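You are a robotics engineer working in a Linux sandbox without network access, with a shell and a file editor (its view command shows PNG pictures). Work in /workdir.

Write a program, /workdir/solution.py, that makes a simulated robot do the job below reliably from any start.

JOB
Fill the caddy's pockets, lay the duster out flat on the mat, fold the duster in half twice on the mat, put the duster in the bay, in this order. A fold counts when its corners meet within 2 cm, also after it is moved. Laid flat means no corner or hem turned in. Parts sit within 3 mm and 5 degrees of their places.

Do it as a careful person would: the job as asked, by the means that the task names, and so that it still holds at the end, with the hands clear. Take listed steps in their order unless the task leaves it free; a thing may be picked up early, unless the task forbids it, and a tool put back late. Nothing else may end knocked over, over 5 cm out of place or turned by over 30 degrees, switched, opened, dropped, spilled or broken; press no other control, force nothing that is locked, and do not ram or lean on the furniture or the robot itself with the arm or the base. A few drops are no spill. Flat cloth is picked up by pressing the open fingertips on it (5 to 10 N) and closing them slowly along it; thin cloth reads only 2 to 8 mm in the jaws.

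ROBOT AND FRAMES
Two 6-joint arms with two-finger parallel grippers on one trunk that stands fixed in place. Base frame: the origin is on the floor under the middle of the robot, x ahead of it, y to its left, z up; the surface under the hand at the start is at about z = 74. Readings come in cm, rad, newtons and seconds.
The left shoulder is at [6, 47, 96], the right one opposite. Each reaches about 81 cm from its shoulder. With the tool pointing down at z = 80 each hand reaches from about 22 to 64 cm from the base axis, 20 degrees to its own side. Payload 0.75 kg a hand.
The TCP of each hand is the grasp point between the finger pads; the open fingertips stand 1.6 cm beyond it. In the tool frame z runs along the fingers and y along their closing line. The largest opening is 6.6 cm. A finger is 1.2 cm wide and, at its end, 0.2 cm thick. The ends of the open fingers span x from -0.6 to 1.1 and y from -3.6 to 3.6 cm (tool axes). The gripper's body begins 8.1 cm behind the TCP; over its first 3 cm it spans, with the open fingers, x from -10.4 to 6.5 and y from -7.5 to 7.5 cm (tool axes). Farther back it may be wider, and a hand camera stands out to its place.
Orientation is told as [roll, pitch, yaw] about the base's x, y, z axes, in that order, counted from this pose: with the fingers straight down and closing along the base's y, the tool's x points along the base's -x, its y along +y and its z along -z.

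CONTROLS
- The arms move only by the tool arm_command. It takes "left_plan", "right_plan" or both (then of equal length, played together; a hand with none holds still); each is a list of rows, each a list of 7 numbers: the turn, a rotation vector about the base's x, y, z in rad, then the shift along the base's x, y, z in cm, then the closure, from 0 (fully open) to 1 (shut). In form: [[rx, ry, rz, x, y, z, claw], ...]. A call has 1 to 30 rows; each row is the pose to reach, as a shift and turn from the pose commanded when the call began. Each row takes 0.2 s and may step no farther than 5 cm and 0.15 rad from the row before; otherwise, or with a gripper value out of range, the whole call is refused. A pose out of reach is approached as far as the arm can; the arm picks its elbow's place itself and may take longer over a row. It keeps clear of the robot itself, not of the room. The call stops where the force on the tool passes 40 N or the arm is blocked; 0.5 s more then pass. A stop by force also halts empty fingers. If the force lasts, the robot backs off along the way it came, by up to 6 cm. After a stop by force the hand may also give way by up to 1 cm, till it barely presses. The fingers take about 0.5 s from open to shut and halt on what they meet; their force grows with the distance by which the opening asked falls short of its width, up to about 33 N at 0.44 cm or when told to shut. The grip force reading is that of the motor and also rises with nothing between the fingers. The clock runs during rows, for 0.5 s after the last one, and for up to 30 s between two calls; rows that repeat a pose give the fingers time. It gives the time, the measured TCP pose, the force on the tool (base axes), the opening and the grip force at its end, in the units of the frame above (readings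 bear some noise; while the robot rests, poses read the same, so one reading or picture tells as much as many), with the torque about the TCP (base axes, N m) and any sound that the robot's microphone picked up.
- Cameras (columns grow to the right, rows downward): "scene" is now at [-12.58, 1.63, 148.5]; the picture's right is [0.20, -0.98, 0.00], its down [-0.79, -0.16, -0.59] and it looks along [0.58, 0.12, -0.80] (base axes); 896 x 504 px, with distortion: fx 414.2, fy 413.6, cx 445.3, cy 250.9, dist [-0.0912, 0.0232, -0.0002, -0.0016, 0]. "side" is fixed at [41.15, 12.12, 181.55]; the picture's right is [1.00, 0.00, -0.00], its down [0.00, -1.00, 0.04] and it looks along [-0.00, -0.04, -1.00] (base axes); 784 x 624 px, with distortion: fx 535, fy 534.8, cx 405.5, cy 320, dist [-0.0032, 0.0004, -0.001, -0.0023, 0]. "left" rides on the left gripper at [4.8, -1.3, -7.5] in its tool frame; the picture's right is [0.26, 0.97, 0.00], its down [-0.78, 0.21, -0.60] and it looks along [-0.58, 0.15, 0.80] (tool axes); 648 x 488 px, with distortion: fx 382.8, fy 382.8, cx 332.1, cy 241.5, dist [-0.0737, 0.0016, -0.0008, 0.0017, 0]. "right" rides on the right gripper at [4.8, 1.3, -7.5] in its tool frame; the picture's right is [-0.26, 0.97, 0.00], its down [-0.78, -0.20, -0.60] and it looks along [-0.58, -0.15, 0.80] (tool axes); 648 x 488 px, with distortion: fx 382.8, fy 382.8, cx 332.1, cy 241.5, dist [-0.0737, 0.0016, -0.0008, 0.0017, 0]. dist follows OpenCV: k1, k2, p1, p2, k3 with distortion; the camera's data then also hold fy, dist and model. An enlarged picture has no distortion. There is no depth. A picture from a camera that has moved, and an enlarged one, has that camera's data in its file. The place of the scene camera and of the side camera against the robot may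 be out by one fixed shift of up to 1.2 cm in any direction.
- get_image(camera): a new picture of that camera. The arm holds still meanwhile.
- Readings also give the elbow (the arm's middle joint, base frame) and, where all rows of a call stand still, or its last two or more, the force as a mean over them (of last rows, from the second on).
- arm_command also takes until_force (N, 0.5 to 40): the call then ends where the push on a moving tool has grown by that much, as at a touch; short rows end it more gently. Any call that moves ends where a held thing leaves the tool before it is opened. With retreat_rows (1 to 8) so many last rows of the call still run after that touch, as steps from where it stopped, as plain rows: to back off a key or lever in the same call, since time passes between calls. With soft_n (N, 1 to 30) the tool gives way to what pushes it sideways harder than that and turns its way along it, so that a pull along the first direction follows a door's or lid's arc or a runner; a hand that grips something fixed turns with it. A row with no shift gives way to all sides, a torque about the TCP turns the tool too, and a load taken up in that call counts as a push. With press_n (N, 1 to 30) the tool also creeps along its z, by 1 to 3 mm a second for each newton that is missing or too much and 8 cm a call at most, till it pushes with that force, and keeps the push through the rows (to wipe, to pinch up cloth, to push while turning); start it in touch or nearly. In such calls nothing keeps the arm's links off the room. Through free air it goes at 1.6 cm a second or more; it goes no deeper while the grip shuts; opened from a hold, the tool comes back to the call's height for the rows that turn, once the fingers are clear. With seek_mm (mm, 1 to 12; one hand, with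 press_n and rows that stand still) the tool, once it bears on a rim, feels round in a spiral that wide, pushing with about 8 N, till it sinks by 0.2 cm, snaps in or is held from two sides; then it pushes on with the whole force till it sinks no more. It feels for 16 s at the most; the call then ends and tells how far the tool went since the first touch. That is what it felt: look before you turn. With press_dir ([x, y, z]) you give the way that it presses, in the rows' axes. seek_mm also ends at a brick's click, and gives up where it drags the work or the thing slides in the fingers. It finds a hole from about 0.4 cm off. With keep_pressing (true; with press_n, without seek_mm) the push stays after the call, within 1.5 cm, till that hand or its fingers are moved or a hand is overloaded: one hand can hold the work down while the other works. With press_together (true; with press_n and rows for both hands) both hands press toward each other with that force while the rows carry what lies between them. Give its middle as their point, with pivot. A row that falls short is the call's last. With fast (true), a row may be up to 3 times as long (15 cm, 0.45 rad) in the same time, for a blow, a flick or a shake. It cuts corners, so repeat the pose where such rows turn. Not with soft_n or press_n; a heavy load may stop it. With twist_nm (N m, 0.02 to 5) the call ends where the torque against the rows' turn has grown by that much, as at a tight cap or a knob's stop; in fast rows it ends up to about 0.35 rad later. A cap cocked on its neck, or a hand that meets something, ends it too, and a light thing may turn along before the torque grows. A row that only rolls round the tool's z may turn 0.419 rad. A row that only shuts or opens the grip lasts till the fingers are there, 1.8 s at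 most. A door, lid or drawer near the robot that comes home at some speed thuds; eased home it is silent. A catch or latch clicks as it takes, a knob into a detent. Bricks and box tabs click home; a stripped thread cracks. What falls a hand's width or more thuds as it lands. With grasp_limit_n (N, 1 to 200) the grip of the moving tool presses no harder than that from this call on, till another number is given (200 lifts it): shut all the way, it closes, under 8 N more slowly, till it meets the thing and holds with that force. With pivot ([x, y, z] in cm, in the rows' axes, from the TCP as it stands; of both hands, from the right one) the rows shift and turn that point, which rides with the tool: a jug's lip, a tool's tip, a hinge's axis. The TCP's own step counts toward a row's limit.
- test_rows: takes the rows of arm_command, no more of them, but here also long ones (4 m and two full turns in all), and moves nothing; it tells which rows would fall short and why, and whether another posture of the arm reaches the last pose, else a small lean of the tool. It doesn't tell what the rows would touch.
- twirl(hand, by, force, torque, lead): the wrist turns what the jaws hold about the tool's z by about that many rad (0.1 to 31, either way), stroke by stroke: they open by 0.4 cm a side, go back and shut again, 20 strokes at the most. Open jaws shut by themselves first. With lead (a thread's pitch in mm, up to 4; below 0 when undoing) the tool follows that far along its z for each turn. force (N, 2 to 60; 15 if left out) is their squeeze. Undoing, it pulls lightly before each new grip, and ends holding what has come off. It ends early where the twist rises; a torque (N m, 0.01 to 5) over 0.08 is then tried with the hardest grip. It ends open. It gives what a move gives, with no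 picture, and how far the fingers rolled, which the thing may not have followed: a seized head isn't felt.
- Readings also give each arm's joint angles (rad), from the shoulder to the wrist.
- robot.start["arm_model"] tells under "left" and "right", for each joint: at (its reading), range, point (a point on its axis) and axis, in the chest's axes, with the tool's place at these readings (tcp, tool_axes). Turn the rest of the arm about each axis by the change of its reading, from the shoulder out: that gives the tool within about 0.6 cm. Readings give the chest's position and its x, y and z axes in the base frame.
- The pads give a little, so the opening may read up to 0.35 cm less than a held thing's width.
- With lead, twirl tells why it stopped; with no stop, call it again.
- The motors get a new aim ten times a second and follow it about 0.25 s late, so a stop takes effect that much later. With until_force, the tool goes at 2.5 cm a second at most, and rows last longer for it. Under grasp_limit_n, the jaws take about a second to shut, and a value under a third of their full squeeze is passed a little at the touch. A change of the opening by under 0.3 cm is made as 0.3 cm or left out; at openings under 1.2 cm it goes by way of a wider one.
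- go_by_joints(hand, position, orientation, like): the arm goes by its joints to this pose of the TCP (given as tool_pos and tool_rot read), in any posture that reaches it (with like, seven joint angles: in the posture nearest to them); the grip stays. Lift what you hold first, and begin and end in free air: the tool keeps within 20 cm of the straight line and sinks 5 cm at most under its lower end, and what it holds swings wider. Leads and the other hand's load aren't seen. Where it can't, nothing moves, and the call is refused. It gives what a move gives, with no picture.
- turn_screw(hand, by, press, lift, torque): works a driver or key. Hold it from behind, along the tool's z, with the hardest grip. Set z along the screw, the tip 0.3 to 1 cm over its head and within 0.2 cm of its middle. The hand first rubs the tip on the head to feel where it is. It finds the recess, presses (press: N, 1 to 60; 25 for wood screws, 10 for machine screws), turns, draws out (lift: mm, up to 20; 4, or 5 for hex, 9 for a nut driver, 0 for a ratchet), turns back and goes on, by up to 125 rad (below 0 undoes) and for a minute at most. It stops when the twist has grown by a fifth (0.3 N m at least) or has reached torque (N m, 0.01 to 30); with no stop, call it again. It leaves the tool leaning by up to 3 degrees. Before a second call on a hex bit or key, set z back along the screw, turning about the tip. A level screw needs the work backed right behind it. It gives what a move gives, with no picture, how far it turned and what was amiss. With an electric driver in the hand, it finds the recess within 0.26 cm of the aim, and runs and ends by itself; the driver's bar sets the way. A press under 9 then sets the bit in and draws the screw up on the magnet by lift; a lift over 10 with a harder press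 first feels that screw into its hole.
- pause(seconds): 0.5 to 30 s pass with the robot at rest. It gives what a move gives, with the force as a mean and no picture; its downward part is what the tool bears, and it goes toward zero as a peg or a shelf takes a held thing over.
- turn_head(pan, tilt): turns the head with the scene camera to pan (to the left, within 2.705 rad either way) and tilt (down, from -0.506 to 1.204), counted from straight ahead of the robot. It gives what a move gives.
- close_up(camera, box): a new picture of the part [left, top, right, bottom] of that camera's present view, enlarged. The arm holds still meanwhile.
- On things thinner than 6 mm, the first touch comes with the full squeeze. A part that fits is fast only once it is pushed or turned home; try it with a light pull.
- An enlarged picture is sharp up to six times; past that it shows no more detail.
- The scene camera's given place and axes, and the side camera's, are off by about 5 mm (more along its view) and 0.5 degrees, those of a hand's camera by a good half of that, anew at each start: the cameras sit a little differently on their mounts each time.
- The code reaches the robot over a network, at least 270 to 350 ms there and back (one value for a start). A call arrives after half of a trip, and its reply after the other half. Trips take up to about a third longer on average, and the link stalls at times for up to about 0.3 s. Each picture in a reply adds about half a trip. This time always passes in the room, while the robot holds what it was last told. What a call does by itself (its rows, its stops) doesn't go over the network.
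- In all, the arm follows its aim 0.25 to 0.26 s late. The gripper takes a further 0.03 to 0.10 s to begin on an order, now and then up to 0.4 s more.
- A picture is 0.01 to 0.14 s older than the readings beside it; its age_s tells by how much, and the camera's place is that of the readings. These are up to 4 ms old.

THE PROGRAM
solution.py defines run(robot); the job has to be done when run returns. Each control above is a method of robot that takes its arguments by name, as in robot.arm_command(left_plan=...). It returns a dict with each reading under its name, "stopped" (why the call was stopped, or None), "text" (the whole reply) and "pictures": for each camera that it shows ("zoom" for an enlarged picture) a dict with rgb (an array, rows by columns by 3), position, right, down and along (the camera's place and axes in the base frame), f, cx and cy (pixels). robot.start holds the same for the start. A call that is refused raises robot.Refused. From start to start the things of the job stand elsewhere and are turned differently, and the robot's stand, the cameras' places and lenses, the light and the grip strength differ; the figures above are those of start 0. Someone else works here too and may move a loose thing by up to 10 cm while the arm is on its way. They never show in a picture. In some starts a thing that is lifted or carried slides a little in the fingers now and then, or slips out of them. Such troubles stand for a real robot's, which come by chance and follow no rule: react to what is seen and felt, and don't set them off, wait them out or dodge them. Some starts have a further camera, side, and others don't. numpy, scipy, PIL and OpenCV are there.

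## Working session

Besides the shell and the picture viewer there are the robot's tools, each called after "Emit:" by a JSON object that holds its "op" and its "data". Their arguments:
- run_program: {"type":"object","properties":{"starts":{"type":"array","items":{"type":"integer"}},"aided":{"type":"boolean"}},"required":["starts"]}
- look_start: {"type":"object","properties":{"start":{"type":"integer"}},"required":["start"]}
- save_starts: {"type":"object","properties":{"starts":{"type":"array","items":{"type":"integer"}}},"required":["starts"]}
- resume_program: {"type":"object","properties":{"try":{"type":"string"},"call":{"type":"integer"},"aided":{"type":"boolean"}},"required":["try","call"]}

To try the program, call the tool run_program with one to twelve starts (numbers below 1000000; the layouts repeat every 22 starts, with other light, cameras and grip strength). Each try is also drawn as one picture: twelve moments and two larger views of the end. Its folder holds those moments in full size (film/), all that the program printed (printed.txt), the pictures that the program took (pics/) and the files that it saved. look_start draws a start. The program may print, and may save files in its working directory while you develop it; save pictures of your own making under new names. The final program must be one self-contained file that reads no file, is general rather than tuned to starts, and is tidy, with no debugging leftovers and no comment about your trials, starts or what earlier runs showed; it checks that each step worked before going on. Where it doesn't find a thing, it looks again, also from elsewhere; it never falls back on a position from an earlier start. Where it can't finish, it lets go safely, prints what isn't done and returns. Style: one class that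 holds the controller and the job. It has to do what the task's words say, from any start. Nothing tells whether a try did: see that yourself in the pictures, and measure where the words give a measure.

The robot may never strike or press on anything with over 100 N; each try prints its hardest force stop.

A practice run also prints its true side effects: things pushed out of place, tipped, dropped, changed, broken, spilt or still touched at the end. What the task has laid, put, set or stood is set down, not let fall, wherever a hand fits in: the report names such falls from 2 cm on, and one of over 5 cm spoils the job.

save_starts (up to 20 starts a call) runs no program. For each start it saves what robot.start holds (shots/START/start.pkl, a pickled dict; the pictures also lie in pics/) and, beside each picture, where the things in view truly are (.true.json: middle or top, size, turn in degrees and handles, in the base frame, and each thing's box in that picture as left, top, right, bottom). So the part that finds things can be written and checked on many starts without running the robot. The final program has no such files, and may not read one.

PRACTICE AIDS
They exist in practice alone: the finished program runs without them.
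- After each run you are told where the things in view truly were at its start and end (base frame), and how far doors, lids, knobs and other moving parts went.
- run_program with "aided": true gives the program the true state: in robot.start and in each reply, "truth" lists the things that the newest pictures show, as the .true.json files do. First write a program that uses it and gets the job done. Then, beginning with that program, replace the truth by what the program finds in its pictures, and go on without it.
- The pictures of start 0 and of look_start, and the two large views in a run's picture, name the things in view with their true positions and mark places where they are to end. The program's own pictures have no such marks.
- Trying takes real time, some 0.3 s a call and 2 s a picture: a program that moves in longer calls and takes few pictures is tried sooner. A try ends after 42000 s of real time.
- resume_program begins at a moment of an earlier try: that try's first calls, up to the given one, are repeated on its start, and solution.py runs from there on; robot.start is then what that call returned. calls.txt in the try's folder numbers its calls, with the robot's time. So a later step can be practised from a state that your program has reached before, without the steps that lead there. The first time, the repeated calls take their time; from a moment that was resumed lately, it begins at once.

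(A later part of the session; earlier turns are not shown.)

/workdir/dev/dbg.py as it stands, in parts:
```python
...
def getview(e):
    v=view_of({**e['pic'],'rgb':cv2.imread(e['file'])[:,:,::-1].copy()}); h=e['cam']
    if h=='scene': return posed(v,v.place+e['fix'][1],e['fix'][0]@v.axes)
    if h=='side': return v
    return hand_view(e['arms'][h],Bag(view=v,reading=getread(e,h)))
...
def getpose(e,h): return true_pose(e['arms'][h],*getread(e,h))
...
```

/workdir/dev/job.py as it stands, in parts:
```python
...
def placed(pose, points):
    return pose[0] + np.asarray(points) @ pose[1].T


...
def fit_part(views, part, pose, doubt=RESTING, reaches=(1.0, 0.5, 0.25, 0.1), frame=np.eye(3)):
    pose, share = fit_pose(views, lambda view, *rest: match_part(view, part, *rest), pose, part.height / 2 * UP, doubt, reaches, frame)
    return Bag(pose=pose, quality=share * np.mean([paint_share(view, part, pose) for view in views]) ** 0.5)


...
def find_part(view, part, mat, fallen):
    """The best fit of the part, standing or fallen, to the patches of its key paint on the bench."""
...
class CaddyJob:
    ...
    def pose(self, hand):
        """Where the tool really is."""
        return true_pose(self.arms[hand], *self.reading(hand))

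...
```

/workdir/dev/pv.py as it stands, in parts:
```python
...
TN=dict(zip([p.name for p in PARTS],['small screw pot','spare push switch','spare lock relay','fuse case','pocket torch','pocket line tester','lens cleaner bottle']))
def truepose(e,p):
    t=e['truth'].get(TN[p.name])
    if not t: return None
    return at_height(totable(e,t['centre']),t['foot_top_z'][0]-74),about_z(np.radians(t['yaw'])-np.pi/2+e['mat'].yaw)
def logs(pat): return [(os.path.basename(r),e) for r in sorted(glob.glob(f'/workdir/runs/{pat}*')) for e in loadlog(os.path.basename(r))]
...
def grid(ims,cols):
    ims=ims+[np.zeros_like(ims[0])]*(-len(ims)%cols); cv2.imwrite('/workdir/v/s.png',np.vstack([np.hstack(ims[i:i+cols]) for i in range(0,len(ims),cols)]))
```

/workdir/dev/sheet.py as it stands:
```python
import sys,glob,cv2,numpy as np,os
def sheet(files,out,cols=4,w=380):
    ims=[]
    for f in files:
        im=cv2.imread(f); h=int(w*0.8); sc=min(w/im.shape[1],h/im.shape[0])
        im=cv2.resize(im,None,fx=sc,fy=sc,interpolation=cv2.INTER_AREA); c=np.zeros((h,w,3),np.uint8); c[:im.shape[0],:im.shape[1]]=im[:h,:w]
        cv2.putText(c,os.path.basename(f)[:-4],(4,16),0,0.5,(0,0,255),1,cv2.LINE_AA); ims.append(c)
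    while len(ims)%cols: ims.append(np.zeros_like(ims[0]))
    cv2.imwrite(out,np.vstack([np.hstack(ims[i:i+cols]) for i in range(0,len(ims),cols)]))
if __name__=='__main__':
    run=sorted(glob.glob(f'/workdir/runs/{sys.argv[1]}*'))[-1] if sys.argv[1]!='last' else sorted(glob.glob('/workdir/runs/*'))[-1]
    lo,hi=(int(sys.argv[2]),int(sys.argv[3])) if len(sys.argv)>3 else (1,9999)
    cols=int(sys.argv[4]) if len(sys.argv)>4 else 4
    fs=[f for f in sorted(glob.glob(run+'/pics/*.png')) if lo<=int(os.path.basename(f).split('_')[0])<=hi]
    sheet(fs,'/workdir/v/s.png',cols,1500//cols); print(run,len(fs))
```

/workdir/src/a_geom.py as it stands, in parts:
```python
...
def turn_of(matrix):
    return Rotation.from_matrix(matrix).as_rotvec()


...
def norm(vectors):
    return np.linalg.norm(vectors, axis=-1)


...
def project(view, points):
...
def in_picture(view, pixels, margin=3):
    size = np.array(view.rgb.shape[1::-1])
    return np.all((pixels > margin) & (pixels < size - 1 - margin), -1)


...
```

```bash
cd /workdir; cut -c1-220 runs/026_start10/log.txt | head -60
```

```text
[3|p1|t5|r17] SURVEY uuuuuuu [ 42.85 -57.74]
[3|p1|t5|r18] MOVE screw pot right seat cost 0.6 lean 0 w 4.3 [ 38.24 -42.52] [ 30.02 -65.18]
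[7|p3|t16|r47]   picked None 6.6 true [ 37.35 -37.29] foot 0.0 yaw -98.0 tilt 0
[10|p4|t22|r66] SURVEY uuuuuuu [ 42.84 -57.75]
[10|p4|t22|r66] MOVE screw pot right seat cost 1.4 lean 0 w 4.3 [ 37.35 -37.33] [ 30.01 -65.18]
[12|p5|t27|r81]   picked None 6.49 true [ 37.35 -37.29] foot 0.0 yaw -98.0 tilt 0
[15|p6|t32|r94] SURVEY uuuuuuu [ 42.84 -57.76]
[15|p6|t32|r94] MOVE screw pot right seat cost 1.2 lean 0 w 4.3 [ 37.35 -37.32] [ 30.   -65.18]
[17|p7|t39|r113]   picked None 6.6 true [ 37.35 -37.29] foot 0.0 yaw -98.0 tilt 0
[20|p8|t46|r132] SURVEY uuuuuuu [ 42.84 -57.77]
[20|p8|t46|r133] MOVE screw pot right seat cost 1.4 lean 0 w 4.3 [ 37.36 -37.33] [ 29.99 -65.18]
[22|p9|t54|r151]   picked None 6.49 true [ 37.35 -37.29] foot 0.0 yaw -98.0 tilt 0
[25|p10|t61|r167] SURVEY uuuuuuu [ 42.84 -57.78]
[25|p10|t61|r167] MOVE screw pot right seat cost 1.3 lean 0 w 4.3 [ 37.34 -37.34] [ 29.99 -65.18]
[27|p11|t67|r180]   picked None 6.49 true [ 37.35 -37.29] foot 0.0 yaw -98.0 tilt 0
[30|p12|t72|r194] SURVEY uuuuuuu [ 42.84 -57.79]
[30|p12|t72|r194] MOVE screw pot right seat cost 1.4 lean 0 w 4.3 [ 37.34 -37.33] [ 29.99 -65.18]
[32|p13|t80|r210]   picked None 6.49 true [ 37.35 -37.29] foot 0.0 yaw -98.0 tilt 0
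[35|p14|t87|r226] SURVEY uuuuuuu [ 42.84 -57.8 ]
[35|p14|t87|r227] MOVE screw pot right seat cost 1.2 lean 0 w 4.3 [ 37.36 -37.33] [ 29.99 -65.18]
[37|p15|t94|r245]   picked None 6.49 true [ 37.35 -37.29] foot 0.0 yaw -98.0 tilt 0
[40|p16|t102|r261] SURVEY uuuuuuu [ 42.85 -57.8 ]
[40|p16|t102|r262] MOVE screw pot right seat cost 1.3 lean 0 w 4.3 [ 37.35 -37.33] [ 29.99 -65.19]
[49|p18|t119|r302]   picked [-0.01 -0.   -0.05] 4.18 true [ 37.35 -37.29] foot 0.0 yaw -98.0 tilt 0
[51|p19|t123|r316] held 0.71 [ 0.08 -0.14  0.1 ] [ 0.09 -0.08 -0.23]
[51|p19|t123|r316] caddy 0.34 [-0.02 -0.16  0.02] -0.12
[52|p19|t125|r321]   miss [-0.03  0.    0.02] [0.13 0.48 0.51]
[53|p20|t125|r323] held 0.71 [-0.04  0.    0.03] [-0.11 -0.07 -0.14]
[53|p20|t125|r323] caddy 0.39 [ 0.01 -0.15  0.02] -0.06
[54|p20|t127|r327]   miss [ 0.18 -0.22  0.1 ] [-0.17 -0.19 -0.02]
[55|p20|t128|r330]   miss [ 0.25 -0.19  0.07] [-0.23 -0.3  -0.25]
[56|p20|t130|r334]   miss [-0.05  0.05 -0.15] [ 0.08 -0.05 -0.2 ]
[57|p20|t131|r340] down [ 0.07 -0.03  0.04] F [0.5, -1.0, 1.7]
[58|p20|t133|r344] home [ 0.03  0.02 -0.07] F [0.1, 0.4, 1.1]
[58|p20|t133|r344]   put True 4.18
[61|p21|t138|r357] SURVEY Suuuuuu [ 42.85 -57.81]
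[61|p21|t138|r357] MOVE push switch right seat cost 0.7 lean 0 w 2.5 [ 54.47 -42.74] [ 30.   -60.19]
[70|p23|t153|r391]   picked [-0.01 -0.   -0.21] 2.26 true [ 54.55 -42.9 ] foot 0.1 yaw -163.0 tilt 0
[72|p24|t158|r407] held 0.38 [ 0.14 -0.03 -0.4 ] [-0.78  3.46  0.01]
[72|p24|t158|r407] caddy 0.36 [ 0.   -0.11  0.02] -0.05
[73|p24|t160|r412]   miss [ 0.26 -0.28  0.63] [-0.36 -1.18 -0.25]
[74|p24|t161|r416]   miss [-0.13 -0.02 -0.2 ] [-0.15  0.13 -0.28]
[75|p24|t162|r419]   miss [-0.18  0.04 -0.21] [-0.03  0.21  0.12]
[76|p24|t164|r423]   miss [-0.25  0.15 -0.18] [0.2  0.65 0.13]
[77|p24|t165|r426]   miss [-0.02  0.11 -0.14] [0.03 0.11 0.01]
[78|p24|t166|r430]   miss [-0.05  0.15 -0.13] [0.09 0.26 0.01]
[79|p25|t166|r433] held 0.35 [ 0.43  0.01 -0.11] [-0.67  8.37  0.09]
[79|p25|t166|r433] caddy 0.37 [-0.02 -0.14  0.02] -0.14
[80|p25|t168|r438]   miss [ 0.43 -0.32  0.16] [-0.07 -0.38  0.03]
[81|p25|t170|r441]   miss [ 0.02 -0.04  0.06] [-0.2  -0.22 -0.19]
[82|p25|t172|r449] down [ 0.33 -0.26  0.88] F [-5.6, 1.8, 18.8]
[83|p25|t174|r455] home [ 0.36 -0.27  0.14] F [-7.5, 2.7, 23.9]
[83|p25|t174|r455]   put True 1.97
[86|p26|t184|r489] SURVEY SFuuuuu [ 43.04 -57.82]
[86|p26|t184|r489]    !! push switch [ 31.15 -63.61  75.25] true [ 29.94 -59.49] foot 0.9 yaw 126.0 tilt 65
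[86|p26|t184|r490] MOVE lock relay right seat cost 1.1 lean 0 w 2.3 [ 44.69 -41.16] [ 30.2 -55.7]
[92|p28|t198|r518]   picked [ 0.07 -0.    0.03] 2.19 true [ 44.55 -41.39] foot 0.0 yaw -54.0 tilt 0
[95|p29|t206|r544] held 0.57 [-0.24 -0.06 -0.01] [-0.29 -0.96 -0.38]
[95|p29|t206|r544] caddy 0.38 [-0.   -0.07  0.02] 0.06
[96|p29|t208|r548]   miss [ 0.2  -0.05  0.57] [-0.32 -0.83  0.12]
```

```bash
cd /workdir; cat > dev/t16.py <<'E'
from pv import *
for r,e in logs('026_start10')[:8]:
    if (e['tag'] or '').startswith('pick'):
        p=PARTS[0]; v=getview(e); f=fit_part([v],p,src,reaches=(1.6,.8,.25,.1))
        print(e['n'],'q %.2f'%f.quality,'spin %.0f'%np.degrees(turn_of(f.pose[1]@src[1].T))[2],f.pose[0]-src[0])
    elif e.get('found'): src=e['found']['screw pot']
for run in ('026_start3','026_start7','026_start10','026_start0','026_start9','026_start16'):
    last={}; out=[]
    for r,e in logs(run):
        for k,t in e['truth'].items():
            if k in('bay',): continue
            c=np.array(t.get('centre',t.get('top',[0,0,0])))[:2]
            held=(e['tag'] or '').startswith('put') 
            if k in last and norm(c-last[k])>2 and not (held and TN[e['tag'][4:]]==k) and len(out)<7:
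                h=getpose(e,'right')[0]
                out.append(f"  {e['n']} {e['tag']}: {k} {last[k]}->{c} yaw {t.get('yaw')} tilt {t.get('tilt')} hand {h.round(0)}")
            last[k]=c
    print(run); print('\n'.join(out))
E
cd dev; python3 t16.py; sed -n 25,60p ../runs/026_start3/calls.txt | cut -c1-150
```

```text
5 q 0.58 spin 16 [-0.09  0.02 -0.  ]
7 q 0.00 spin 0 [0. 0. 0.]
12 q 0.57 spin 36 [ 0.01 -0.04 -0.  ]
17 q 0.62 spin -20 [-0.01  0.01 -0.  ]
026_start3
  45 pick push switch: pocket torch [ 58.4 -14.4]->[ 60.8 -15.2] yaw 86.0 tilt 93 hand [ 63. -15.  79.]
  45 pick push switch: spare push switch [ 65.4 -13.9]->[64.6 -6.4] yaw -76.0 tilt 0 hand [ 63. -15.  79.]
  56 put lock relay: pocket line tester [ 34.4 -17.9]->[ 31.8 -22.7] yaw -38.0 tilt 90 hand [ 35. -29.  78.]
  56 put lock relay: small screw pot [ 35.9 -39.9]->[ 37.7 -49. ] yaw 40.0 tilt 0 hand [ 35. -29.  78.]
  56 put lock relay: service caddy [ 48.8 -32.5]->[ 48.1 -38.6] yaw -75.0 tilt 0 hand [ 35. -29.  78.]
  63 put lock relay: small screw pot [ 37.7 -49. ]->[ 38.7 -51.2] yaw 44.0 tilt 0 hand [ 37. -30.  81.]
  81 put lock relay: small screw pot [ 38.7 -51.2]->[ 44.7 -60.8] yaw 62.0 tilt 0 hand [ 36. -43.  78.]
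026_start7
  34 pick push switch: spare push switch [ 64.7 -23. ]->[ 69.7 -15.9] yaw -120.0 tilt 0 hand [ 65. -25.  81.]
026_start10
  7 pick screw pot: small screw pot [ 39.2 -42.2]->[ 38.3 -37. ] yaw -98.0 tilt 0 hand [ 38. -43.  82.]
026_start0
  262 survey: pocket torch [64.5 -9.7]->[ 72.  -13.3] yaw -76.0 tilt 93 hand [ 30. -53. 103.]
026_start9

026_start16

25 41.7 s arm_command
26 43.0 s arm_command
27 44.5 s arm_command
28 48.6 s arm_command
29 49.0 s close_up
30 57.5 s arm_command
31 59.6 s arm_command
32 60.0 s get_image
33 61.7 s arm_command
34 68.2 s arm_command
35 68.7 s close_up
36 76.6 s arm_command
37 78.1 s arm_command
38 86.0 s arm_command
39 86.4 s close_up
40 94.0 s arm_command
41 96.2 s arm_command
42 96.6 s get_image
43 103.9 s arm_command
44 108.7 s arm_command
45 109.1 s get_image
46 110.8 s arm_command
47 116.4 s arm_command
48 116.8 s close_up
49 123.8 s arm_command
50 124.2 s get_image
51 125.9 s arm_command
52 126.3 s get_image
53 128.0 s arm_command
54 129.7 s arm_command
55 133.1 s arm_command
56 133.4 s get_image
57 135.4 s arm_command
58 137.0 s arm_command
59 138.3 s arm_command
60 139.6 s arm_command
```

```bash
cd /workdir; grep -n "" runs/026_start3/log.txt | sed -n 17,42p | cut -c1-260; ls runs/026_start3/film; cat > dev/t17.py <<'E'
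from pv import *
from sheet import sheet
L=[e for r,e in logs('026_start3') if e['n'] in (48,50,52,56)]
sheet([e['file'] for e in L],'/workdir/v/s.png',2,700)
for e in L:
    p,R=getpose(e,'right'); print(e['n'],p,R[:,2],R[:,1],e['read']['right_joint angles'])
E
cd dev; python3 t17.py
```

```text
17:[25|p5|t42|r141] down [ 0.07 -0.03 -0.05] F [-0.5, -0.5, 9.8]
18:[26|p5|t43|r146] home [ 0.06 -0.02 -0.06] F [-0.9, 0.6, 11.6]
19:[26|p5|t43|r146]   put True 4.03
20:[29|p6|t49|r162] SURVEY Suuuuuu [ 49.86 -31.76]
21:[29|p6|t49|r162] MOVE push switch right seat cost 3.3 lean -30 w 2.5 [ 66.33 -13.01] [ 37.04 -34.29]
22:[32|p7|t60|r188]   picked None 4.74 true [ 66.31 -13.05] foot 0.0 yaw -63.0 tilt 0
23:[35|p8|t68|r210] SURVEY Suuuuuu [ 49.86 -31.77]
24:[35|p8|t68|r210] MOVE push switch right seat cost 2.9 lean -22 w 2.5 [ 66.34 -13.01] [ 37.03 -34.29]
25:[36|p8|t77|r226]    SHORT right hand out of reach, approached as far as the arm can: row 28 (row 28: the arm is stretched; short by 0.6 cm and 0.035 rad)
26:[36|p8|t77|r226]   picked None 4.67 true [ 66.31 -13.05] foot 0.0 yaw -63.0 tilt 0
27:[39|p9|t86|r250] SURVEY Suuuuuu [ 49.86 -31.78]
28:[39|p9|t86|r250] MOVE push switch right seat cost 3.4 lean -30 w 2.5 [ 66.34 -13.01] [ 37.03 -34.29]
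29:[45|p11|t109|r304]   picked None 4.77 true [65.45 -5.56] foot 0.0 yaw -76.0 tilt 0
30:[48|p12|t116|r322] SURVEY SFuuFuu [ 49.86 -31.78]
31:[48|p12|t116|r322]    !! push switch [ 77.81 -18.82  75.25] true [65.45 -5.56] foot 0.0 yaw -76.0 tilt 0
32:[48|p12|t116|r322]    !! torch [ 57.85 -14.31  75.35] true [ 61.72 -14.39] foot -0.8 yaw 86.0 tilt 93
33:[48|p12|t116|r322] MOVE lock relay right seat cost 0.8 lean 0 w 2.3 [41.7 -9.1] [ 36.99 -29.79]
34:[54|p14|t130|r351]   picked [ 0.07 -0.    0.09] 2.18 true [41.68 -9.05] foot 0.0 yaw -101.0 tilt 0
35:[56|p15|t133|r365] held 0.52 [-0.04  0.03  0.1 ] [ 0.61  1.99 -0.2 ]
36:[56|p15|t133|r365] caddy 0.00 [0. 0. 0.] 0.00
37:[57|p15|t135|r371]   miss [-1.05 -1.28 -1.77] [-1.76  1.9  -0.45]
38:[58|p15|t137|r375]   miss [ 0.19 -0.32  0.14] [-0.58 -0.11  0.04]
39:[59|p15|t138|r378]   miss [0.2  0.11 0.16] [ 0.4  -0.14  0.04]
40:[60|p15|t140|r382]   miss [0.24 0.14 0.17] [ 0.2  -0.35 -0.03]
41:[61|p15|t141|r385]   miss [0.26 0.12 0.17] [ 0.01 -0.49 -0.16]
42:[62|p15|t142|r388]   miss [0.07 0.02 0.03] [-0.04 -0.26 -0.13]
00_0s.png
01_32s.png
02_68s.png
03_104s.png
04_133s.png
05_171s.png
06_230s.png
07_296s.png
08_367s.png
09_460s.png
10_579s.png
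11_707s.png
48 [ 28.43 -53.27  96.7 ] [ 0.11  0.07 -0.99] [-0.03  1.    0.07] [-0.461, -0.496, 0.0, 2.361, 0.166, 1.15, -0.553]
50 [40.   -9.68 81.71] [-0.04  0.14 -0.99] [-0.99  0.14  0.06] [0.791, 0.588, 0.0, 1.555, 0.202, 0.864, -0.757]
52 [41.78 -9.29 80.99] [-0.   -0.01 -1.  ] [-0.98  0.18 -0.  ] [0.824, 0.691, 0.0, 1.379, 0.038, 1.014, -0.593]
56 [ 35.27 -28.98  77.88] [-0.07  0.17 -0.98] [-1.   -0.05  0.06] [0.445, 0.319, 0.0, 2.241, 0.374, 0.529, -1.477]
```

View /workdir/v/s.png

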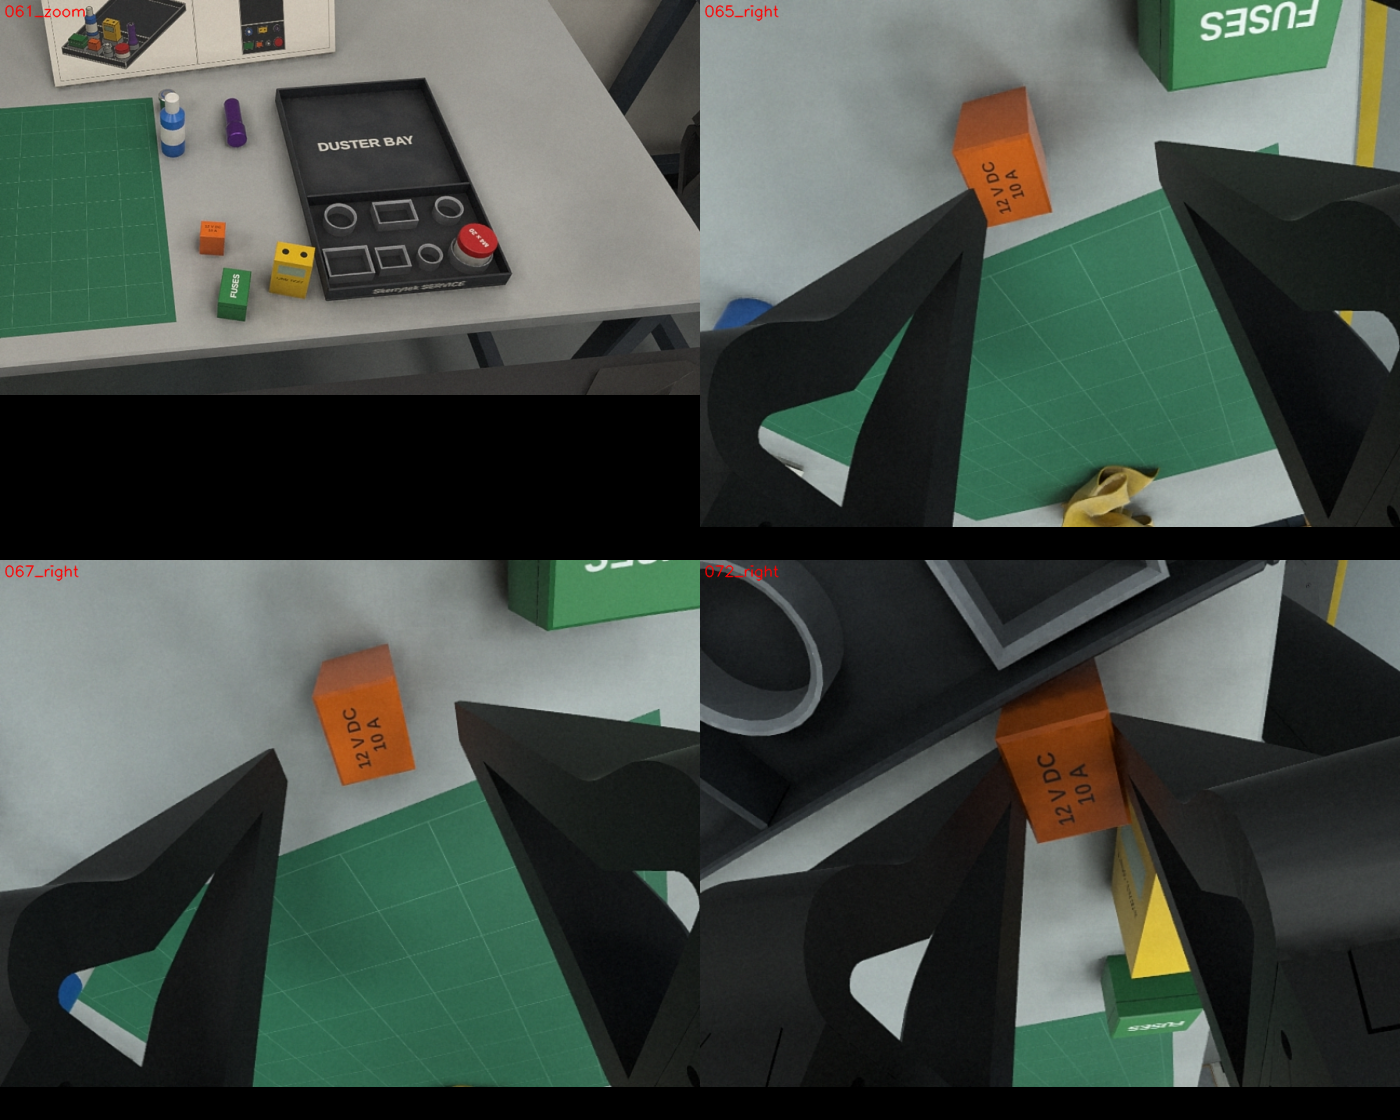

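```bash
cd /workdir; cat > dev/t17.py <<'E'
from pv import *
for run in ('026_start3','026_start0','026_start7'):
    print(run,[(e['n'],*(getpose(e,'right')[0]-e['arms']['right'].shoulder-[24,-6,6]).round(1).tolist()) for r,e in logs(run) if e['tag']=='survey'][:12])
E
cd dev; python3 t17.py; grep -h "SHORT\|STOP" ../runs/026_start{0,3,7}/log.txt | cut -c1-200 | head -20; ls ../runs/026_start3/pics | head -50 | tr '\n' ' '
```

```text
026_start3 [(3, 1.4, 0.4, 0.3), (29, -0.1, 0.1, -0.1), (35, 0.2, 0.1, 0.1), (39, -1.1, -0.5, -5.3), (48, -1.6, -0.3, -5.3), (71, -1.5, -0.3, -5.4), (95, -1.8, -0.1, -5.4), (118, -1.1, -0.3, -4.9), (119, -1.1, -0.3, -4.9), (143, -1.6, -0.5, -5.7), (144, -1.6, -0.5, -5.7), (170, -1.6, -0.4, -5.1)]
026_start0 [(3, -0.1, -0.4, 0.4), (7, 0.2, 0.3, 0.6), (11, 0.2, 0.1, 0.4), (37, -0.1, 0.2, -0.1), (60, -0.1, 0.2, -0.1), (64, 0.2, 0.1, 0.7), (90, -0.3, 0.2, 0.2), (112, -0.3, 0.2, 0.2), (117, -0.3, 0.3, 0.1), (159, -0.1, 0.3, 0.3), (163, 0.1, -0.0, 0.4), (198, -0.2, 0.1, 0.0)]
026_start7 [(3, 0.6, -1.4, 0.1), (26, 0.1, 0.1, -0.2), (30, 0.0, 0.5, 0.2), (37, 0.1, 0.0, 0.4), (61, -0.4, 0.4, -0.5), (65, -0.1, -0.1, 0.5), (87, -0.3, -0.1, 0.2), (107, -0.4, 0.2, 0.2), (130, -0.4, 0.3, 0.4), (152, -0.1, -0.2, 0.4), (173, 0.0, 0.2, 0.3), (177, -0.0, -0.2, 0.3)]
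[4|p1|t11|r30]    SHORT right hand out of reach, approached as far as the arm can: row 17 (row 17: the arm is stretched; short by 0.3 cm and 0.017 rad)
[8|p2|t22|r65]    SHORT right hand out of reach, approached as far as the arm can: row 16 (row 16: the arm is stretched; short by 1.3 cm and 0.017 rad)
[61|p13|t117|r351]    SHORT right hand out of reach, approached as far as the arm can: row 26 (row 26: the arm is stretched; short by 0.5 cm and 0.017 rad)
[160|p33|t298|r873]    SHORT right hand out of reach, approached as far as the arm can: row 17 (row 17: the arm is stretched; short by 0.4 cm and 0.017 rad)
[36|p8|t77|r226]    SHORT right hand out of reach, approached as far as the arm can: row 28 (row 28: the arm is stretched; short by 0.6 cm and 0.035 rad)
[27|p6|t47|r153]    SHORT right hand out of reach, approached as far as the arm can: row 18 (row 18: the arm is stretched; short by 0.8 cm and 0.035 rad)
[62|p15|t112|r333]    SHORT right hand out of reach, approached as far as the arm can: row 15 (row 15: the arm is stretched; short by 0.5 cm and 0.0 rad)
[174|p41|t319|r913]    SHORT right hand out of reach, approached as far as the arm can: row 25 (row 25: the arm is stretched; short by 0.9 cm and 0.052 rad)
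[304|p67|t552|r1599]    SHORT right hand out of reach, approached as far as the arm can: row 14 (row 14: the arm is stretched; short by 0.8 cm and 0.035 rad)
[347|p78|t644|r1834]    SHORT right hand out of reach, approached as far as the arm can: row 26 (row 26: the arm is stretched; short by 0.4 cm and 0.035 rad)
000_left.json 000_left.png 000_right.json 000_right.png 000_scene.json 000_scene.png 000_side.json 000_side.png 003_zoom.json 003_zoom.png 006_right.json 006_right.png 008_right.json 008_right.png 017_right.json 017_right.png 025_right.json 025_right.png 035_zoom.json 035_zoom.png 039_right.json 039_right.png 043_zoom.json 043_zoom.png 049_zoom.json 049_zoom.png 053_right.json 053_right.png 057_right.json 057_right.png 061_zoom.json 061_zoom.png 065_right.json 065_right.png 067_right.json 067_right.png 072_right.json 072_right.png 080_right.json 080_right.png 089_zoom.json 089_zoom.png 092_right.json 092_right.png 094_right.json 094_right.png 101_right.json 101_right.png 105_right.json 105_right.png 
```

```bash
cd /workdir; for s in 0 7 9 10; do echo == $s; grep -A1 "MOVE torch\|MOVE line tester" runs/026_start$s/log.txt | grep -v "^--" | cut -c1-140 | head -6; done; grep -h "  put " runs/026_start7/log.txt | head -12 | cut -c1-80;  grep -B8 -m1 "put False" runs/026_start7/log.txt | cut -c1-150
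```

```text
== 0
[90|p19|t176|r511] MOVE line tester right aside cost 0.8 lean -15 w 4.2 [56.81 -7.93] [36.9   1.12]
[97|p21|t192|r553]   picked [-0.07 -0.   -0.02] 4.11 true [56.93 -7.97] foot 0.0 yaw 114.0 tilt 0
[198|p41|t358|r1062] MOVE torch right seat cost 1.5 lean -38 w 2.7 [ 65.79 -10.63] [ 43.5  -34.84]
[209|p43|t388|r1133]   picked None 2.08 true [ 65.69 -10.59] foot 0.0 yaw 105.0 tilt 0
[212|p44|t394|r1152] MOVE torch right seat cost 1.5 lean -38 w 2.7 [ 65.77 -10.6 ] [ 43.5  -34.84]
[221|p46|t412|r1194]   picked None 2.03 true [ 65.29 -10.39] foot 0.3 yaw 106.0 tilt 0
== 7
[130|p31|t233|r673] MOVE line tester right aside cost 0.3 lean 0 w 2.6 [ 47.31 -15.76] [ 58.77 -21.01]
[137|p33|t249|r715]   picked [ 0.08 -0.    0.  ] 2.51 true [ 47.4  -15.88] foot 0.0 yaw -9.0 tilt 0
[152|p36|t272|r792] MOVE line tester right aside cost 0.3 lean 0 w 4.2 [ 58.78 -20.7 ] [ 48.77 -13.01]
[161|p38|t290|r833]   picked [ 0.08  0.   -0.09] 4.11 true [ 58.96 -20.67] foot 0.1 yaw 21.0 tilt 0
[173|p41|t310|r897] MOVE line tester right aside cost 0.3 lean 0 w 2.6 [ 48.85 -12.63] [ 58.77 -21.01]
[174|p41|t319|r913]    SHORT right hand out of reach, approached as far as the arm can: row 25 (row 25: the arm is stretched; short by 0.9 c
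== 9
[163|p41|t284|r874] MOVE line tester right aside cost 0.0 lean 0 w 2.6 [ 27.1  -33.39] [ 47.68 -35.  ]
[169|p43|t298|r908]   picked [ 0.06 -0.    0.05] 2.52 true [ 27.08 -33.36] foot 0.0 yaw 68.0 tilt 0
[189|p46|t326|r1013] MOVE torch right aside cost 0.0 lean 0 w 2.7 [ 35.56 -31.14] [ 45.68 -23.  ]
[198|p48|t343|r1053]   picked None 2.08 true [ 35.49 -31.09] foot 0.0 yaw 45.0 tilt 0
[201|p49|t346|r1069] MOVE torch right aside cost 0.0 lean 0 w 2.7 [ 35.58 -31.14] [ 45.68 -23.  ]
[208|p51|t361|r1103]   picked None 2.1 true [ 35.39 -31.09] foot 0.0 yaw 45.0 tilt 1
== 10
[131|p36|t267|r720] MOVE torch right aside cost 0.0 lean 0 w 2.7 [ 36.16 -32.57] [ 37.66 -20.29]
[137|p38|t281|r754]   picked None 2.09 true [ 36.15 -32.59] foot 0.0 yaw -14.0 tilt 0
[140|p39|t285|r771] MOVE torch right aside cost 0.0 lean 0 w 2.7 [ 36.18 -32.58] [ 37.66 -20.29]
[149|p41|t303|r812]   picked None 2.06 true [ 36.25 -32.69] foot 0.0 yaw -14.0 tilt 1
[152|p42|t307|r825] MOVE torch right aside cost 0.0 lean 0 w 2.7 [ 36.3  -32.77] [ 37.66 -20.29]
[158|p44|t321|r857]   picked None 2.09 true [ 36.25 -32.69] foot 0.0 yaw -14.0 tilt 0
[23|p5|t37|r128]   put True 4.1
[58|p14|t102|r306]   put True 2.79
[84|p20|t149|r435]   put True 4.49
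[104|p25|t186|r536]   put True 3.09
[127|p30|t227|r655]   put True 2.96
[149|p35|t264|r767]   put True 2.51
[170|p40|t305|r881]   put True 4.11
[204|p46|t367|r1050]   put True 2.51
[228|p51|t412|r1172]   put True 2.51
[252|p56|t452|r1298]   put True 2.52
[280|p61|t503|r1462]   put True 2.51
[300|p66|t538|r1564]   put True 4.11
```

```bash
cd /workdir; cat > dev/t18.py <<'E'
from pv import *
p=PARTS[1]; ims=[]; seen=set()
for r,e in logs('026')+logs('024'):
    if e['cam']!='scene' or TN[p.name] not in e['truth']: continue
    t=e['truth'][TN[p.name]]; key=(r,round(t['centre'][0]),round(t['centre'][1]))
    if key in seen or t['tilt']>3: continue
    v=getview(e); tp=truepose(e,p)
    if not in_picture(v,project(v,tp[0])): continue
    seen.add(key)
    f=fit_part([v],p,tp,np.array([1e-3,1e-3,1e-3,2,2,1e-3]),reaches=(.5,.25,.1)); g=find_part(v,p,e['mat'],False)
    c=placed(tp,p.height/2*UP); q=project(v,c); s=v.focal[0]/norm(c-v.place); n=240; k=n/(9*s)
    im=cv2.warpAffine(v.rgb[:,:,::-1].copy(),np.array([[k,0,n/2-k*q[0]],[0,k,n/2-k*q[1]]]),(n,n),flags=cv2.INTER_CUBIC)
    cv2.putText(im,f"{r[:3]}s{r[9:]} {s:.0f}px {f.quality:.2f} {g.quality:.2f} {'ok' if g.pose and norm(g.pose[0]-tp[0])<.6 else 'X'}",(2,14),0,.45,(0,0,255),1); ims.append(im)
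grid(ims[:24],6)
E
cd dev; python3 t18.py
```

```text
(no output)
```

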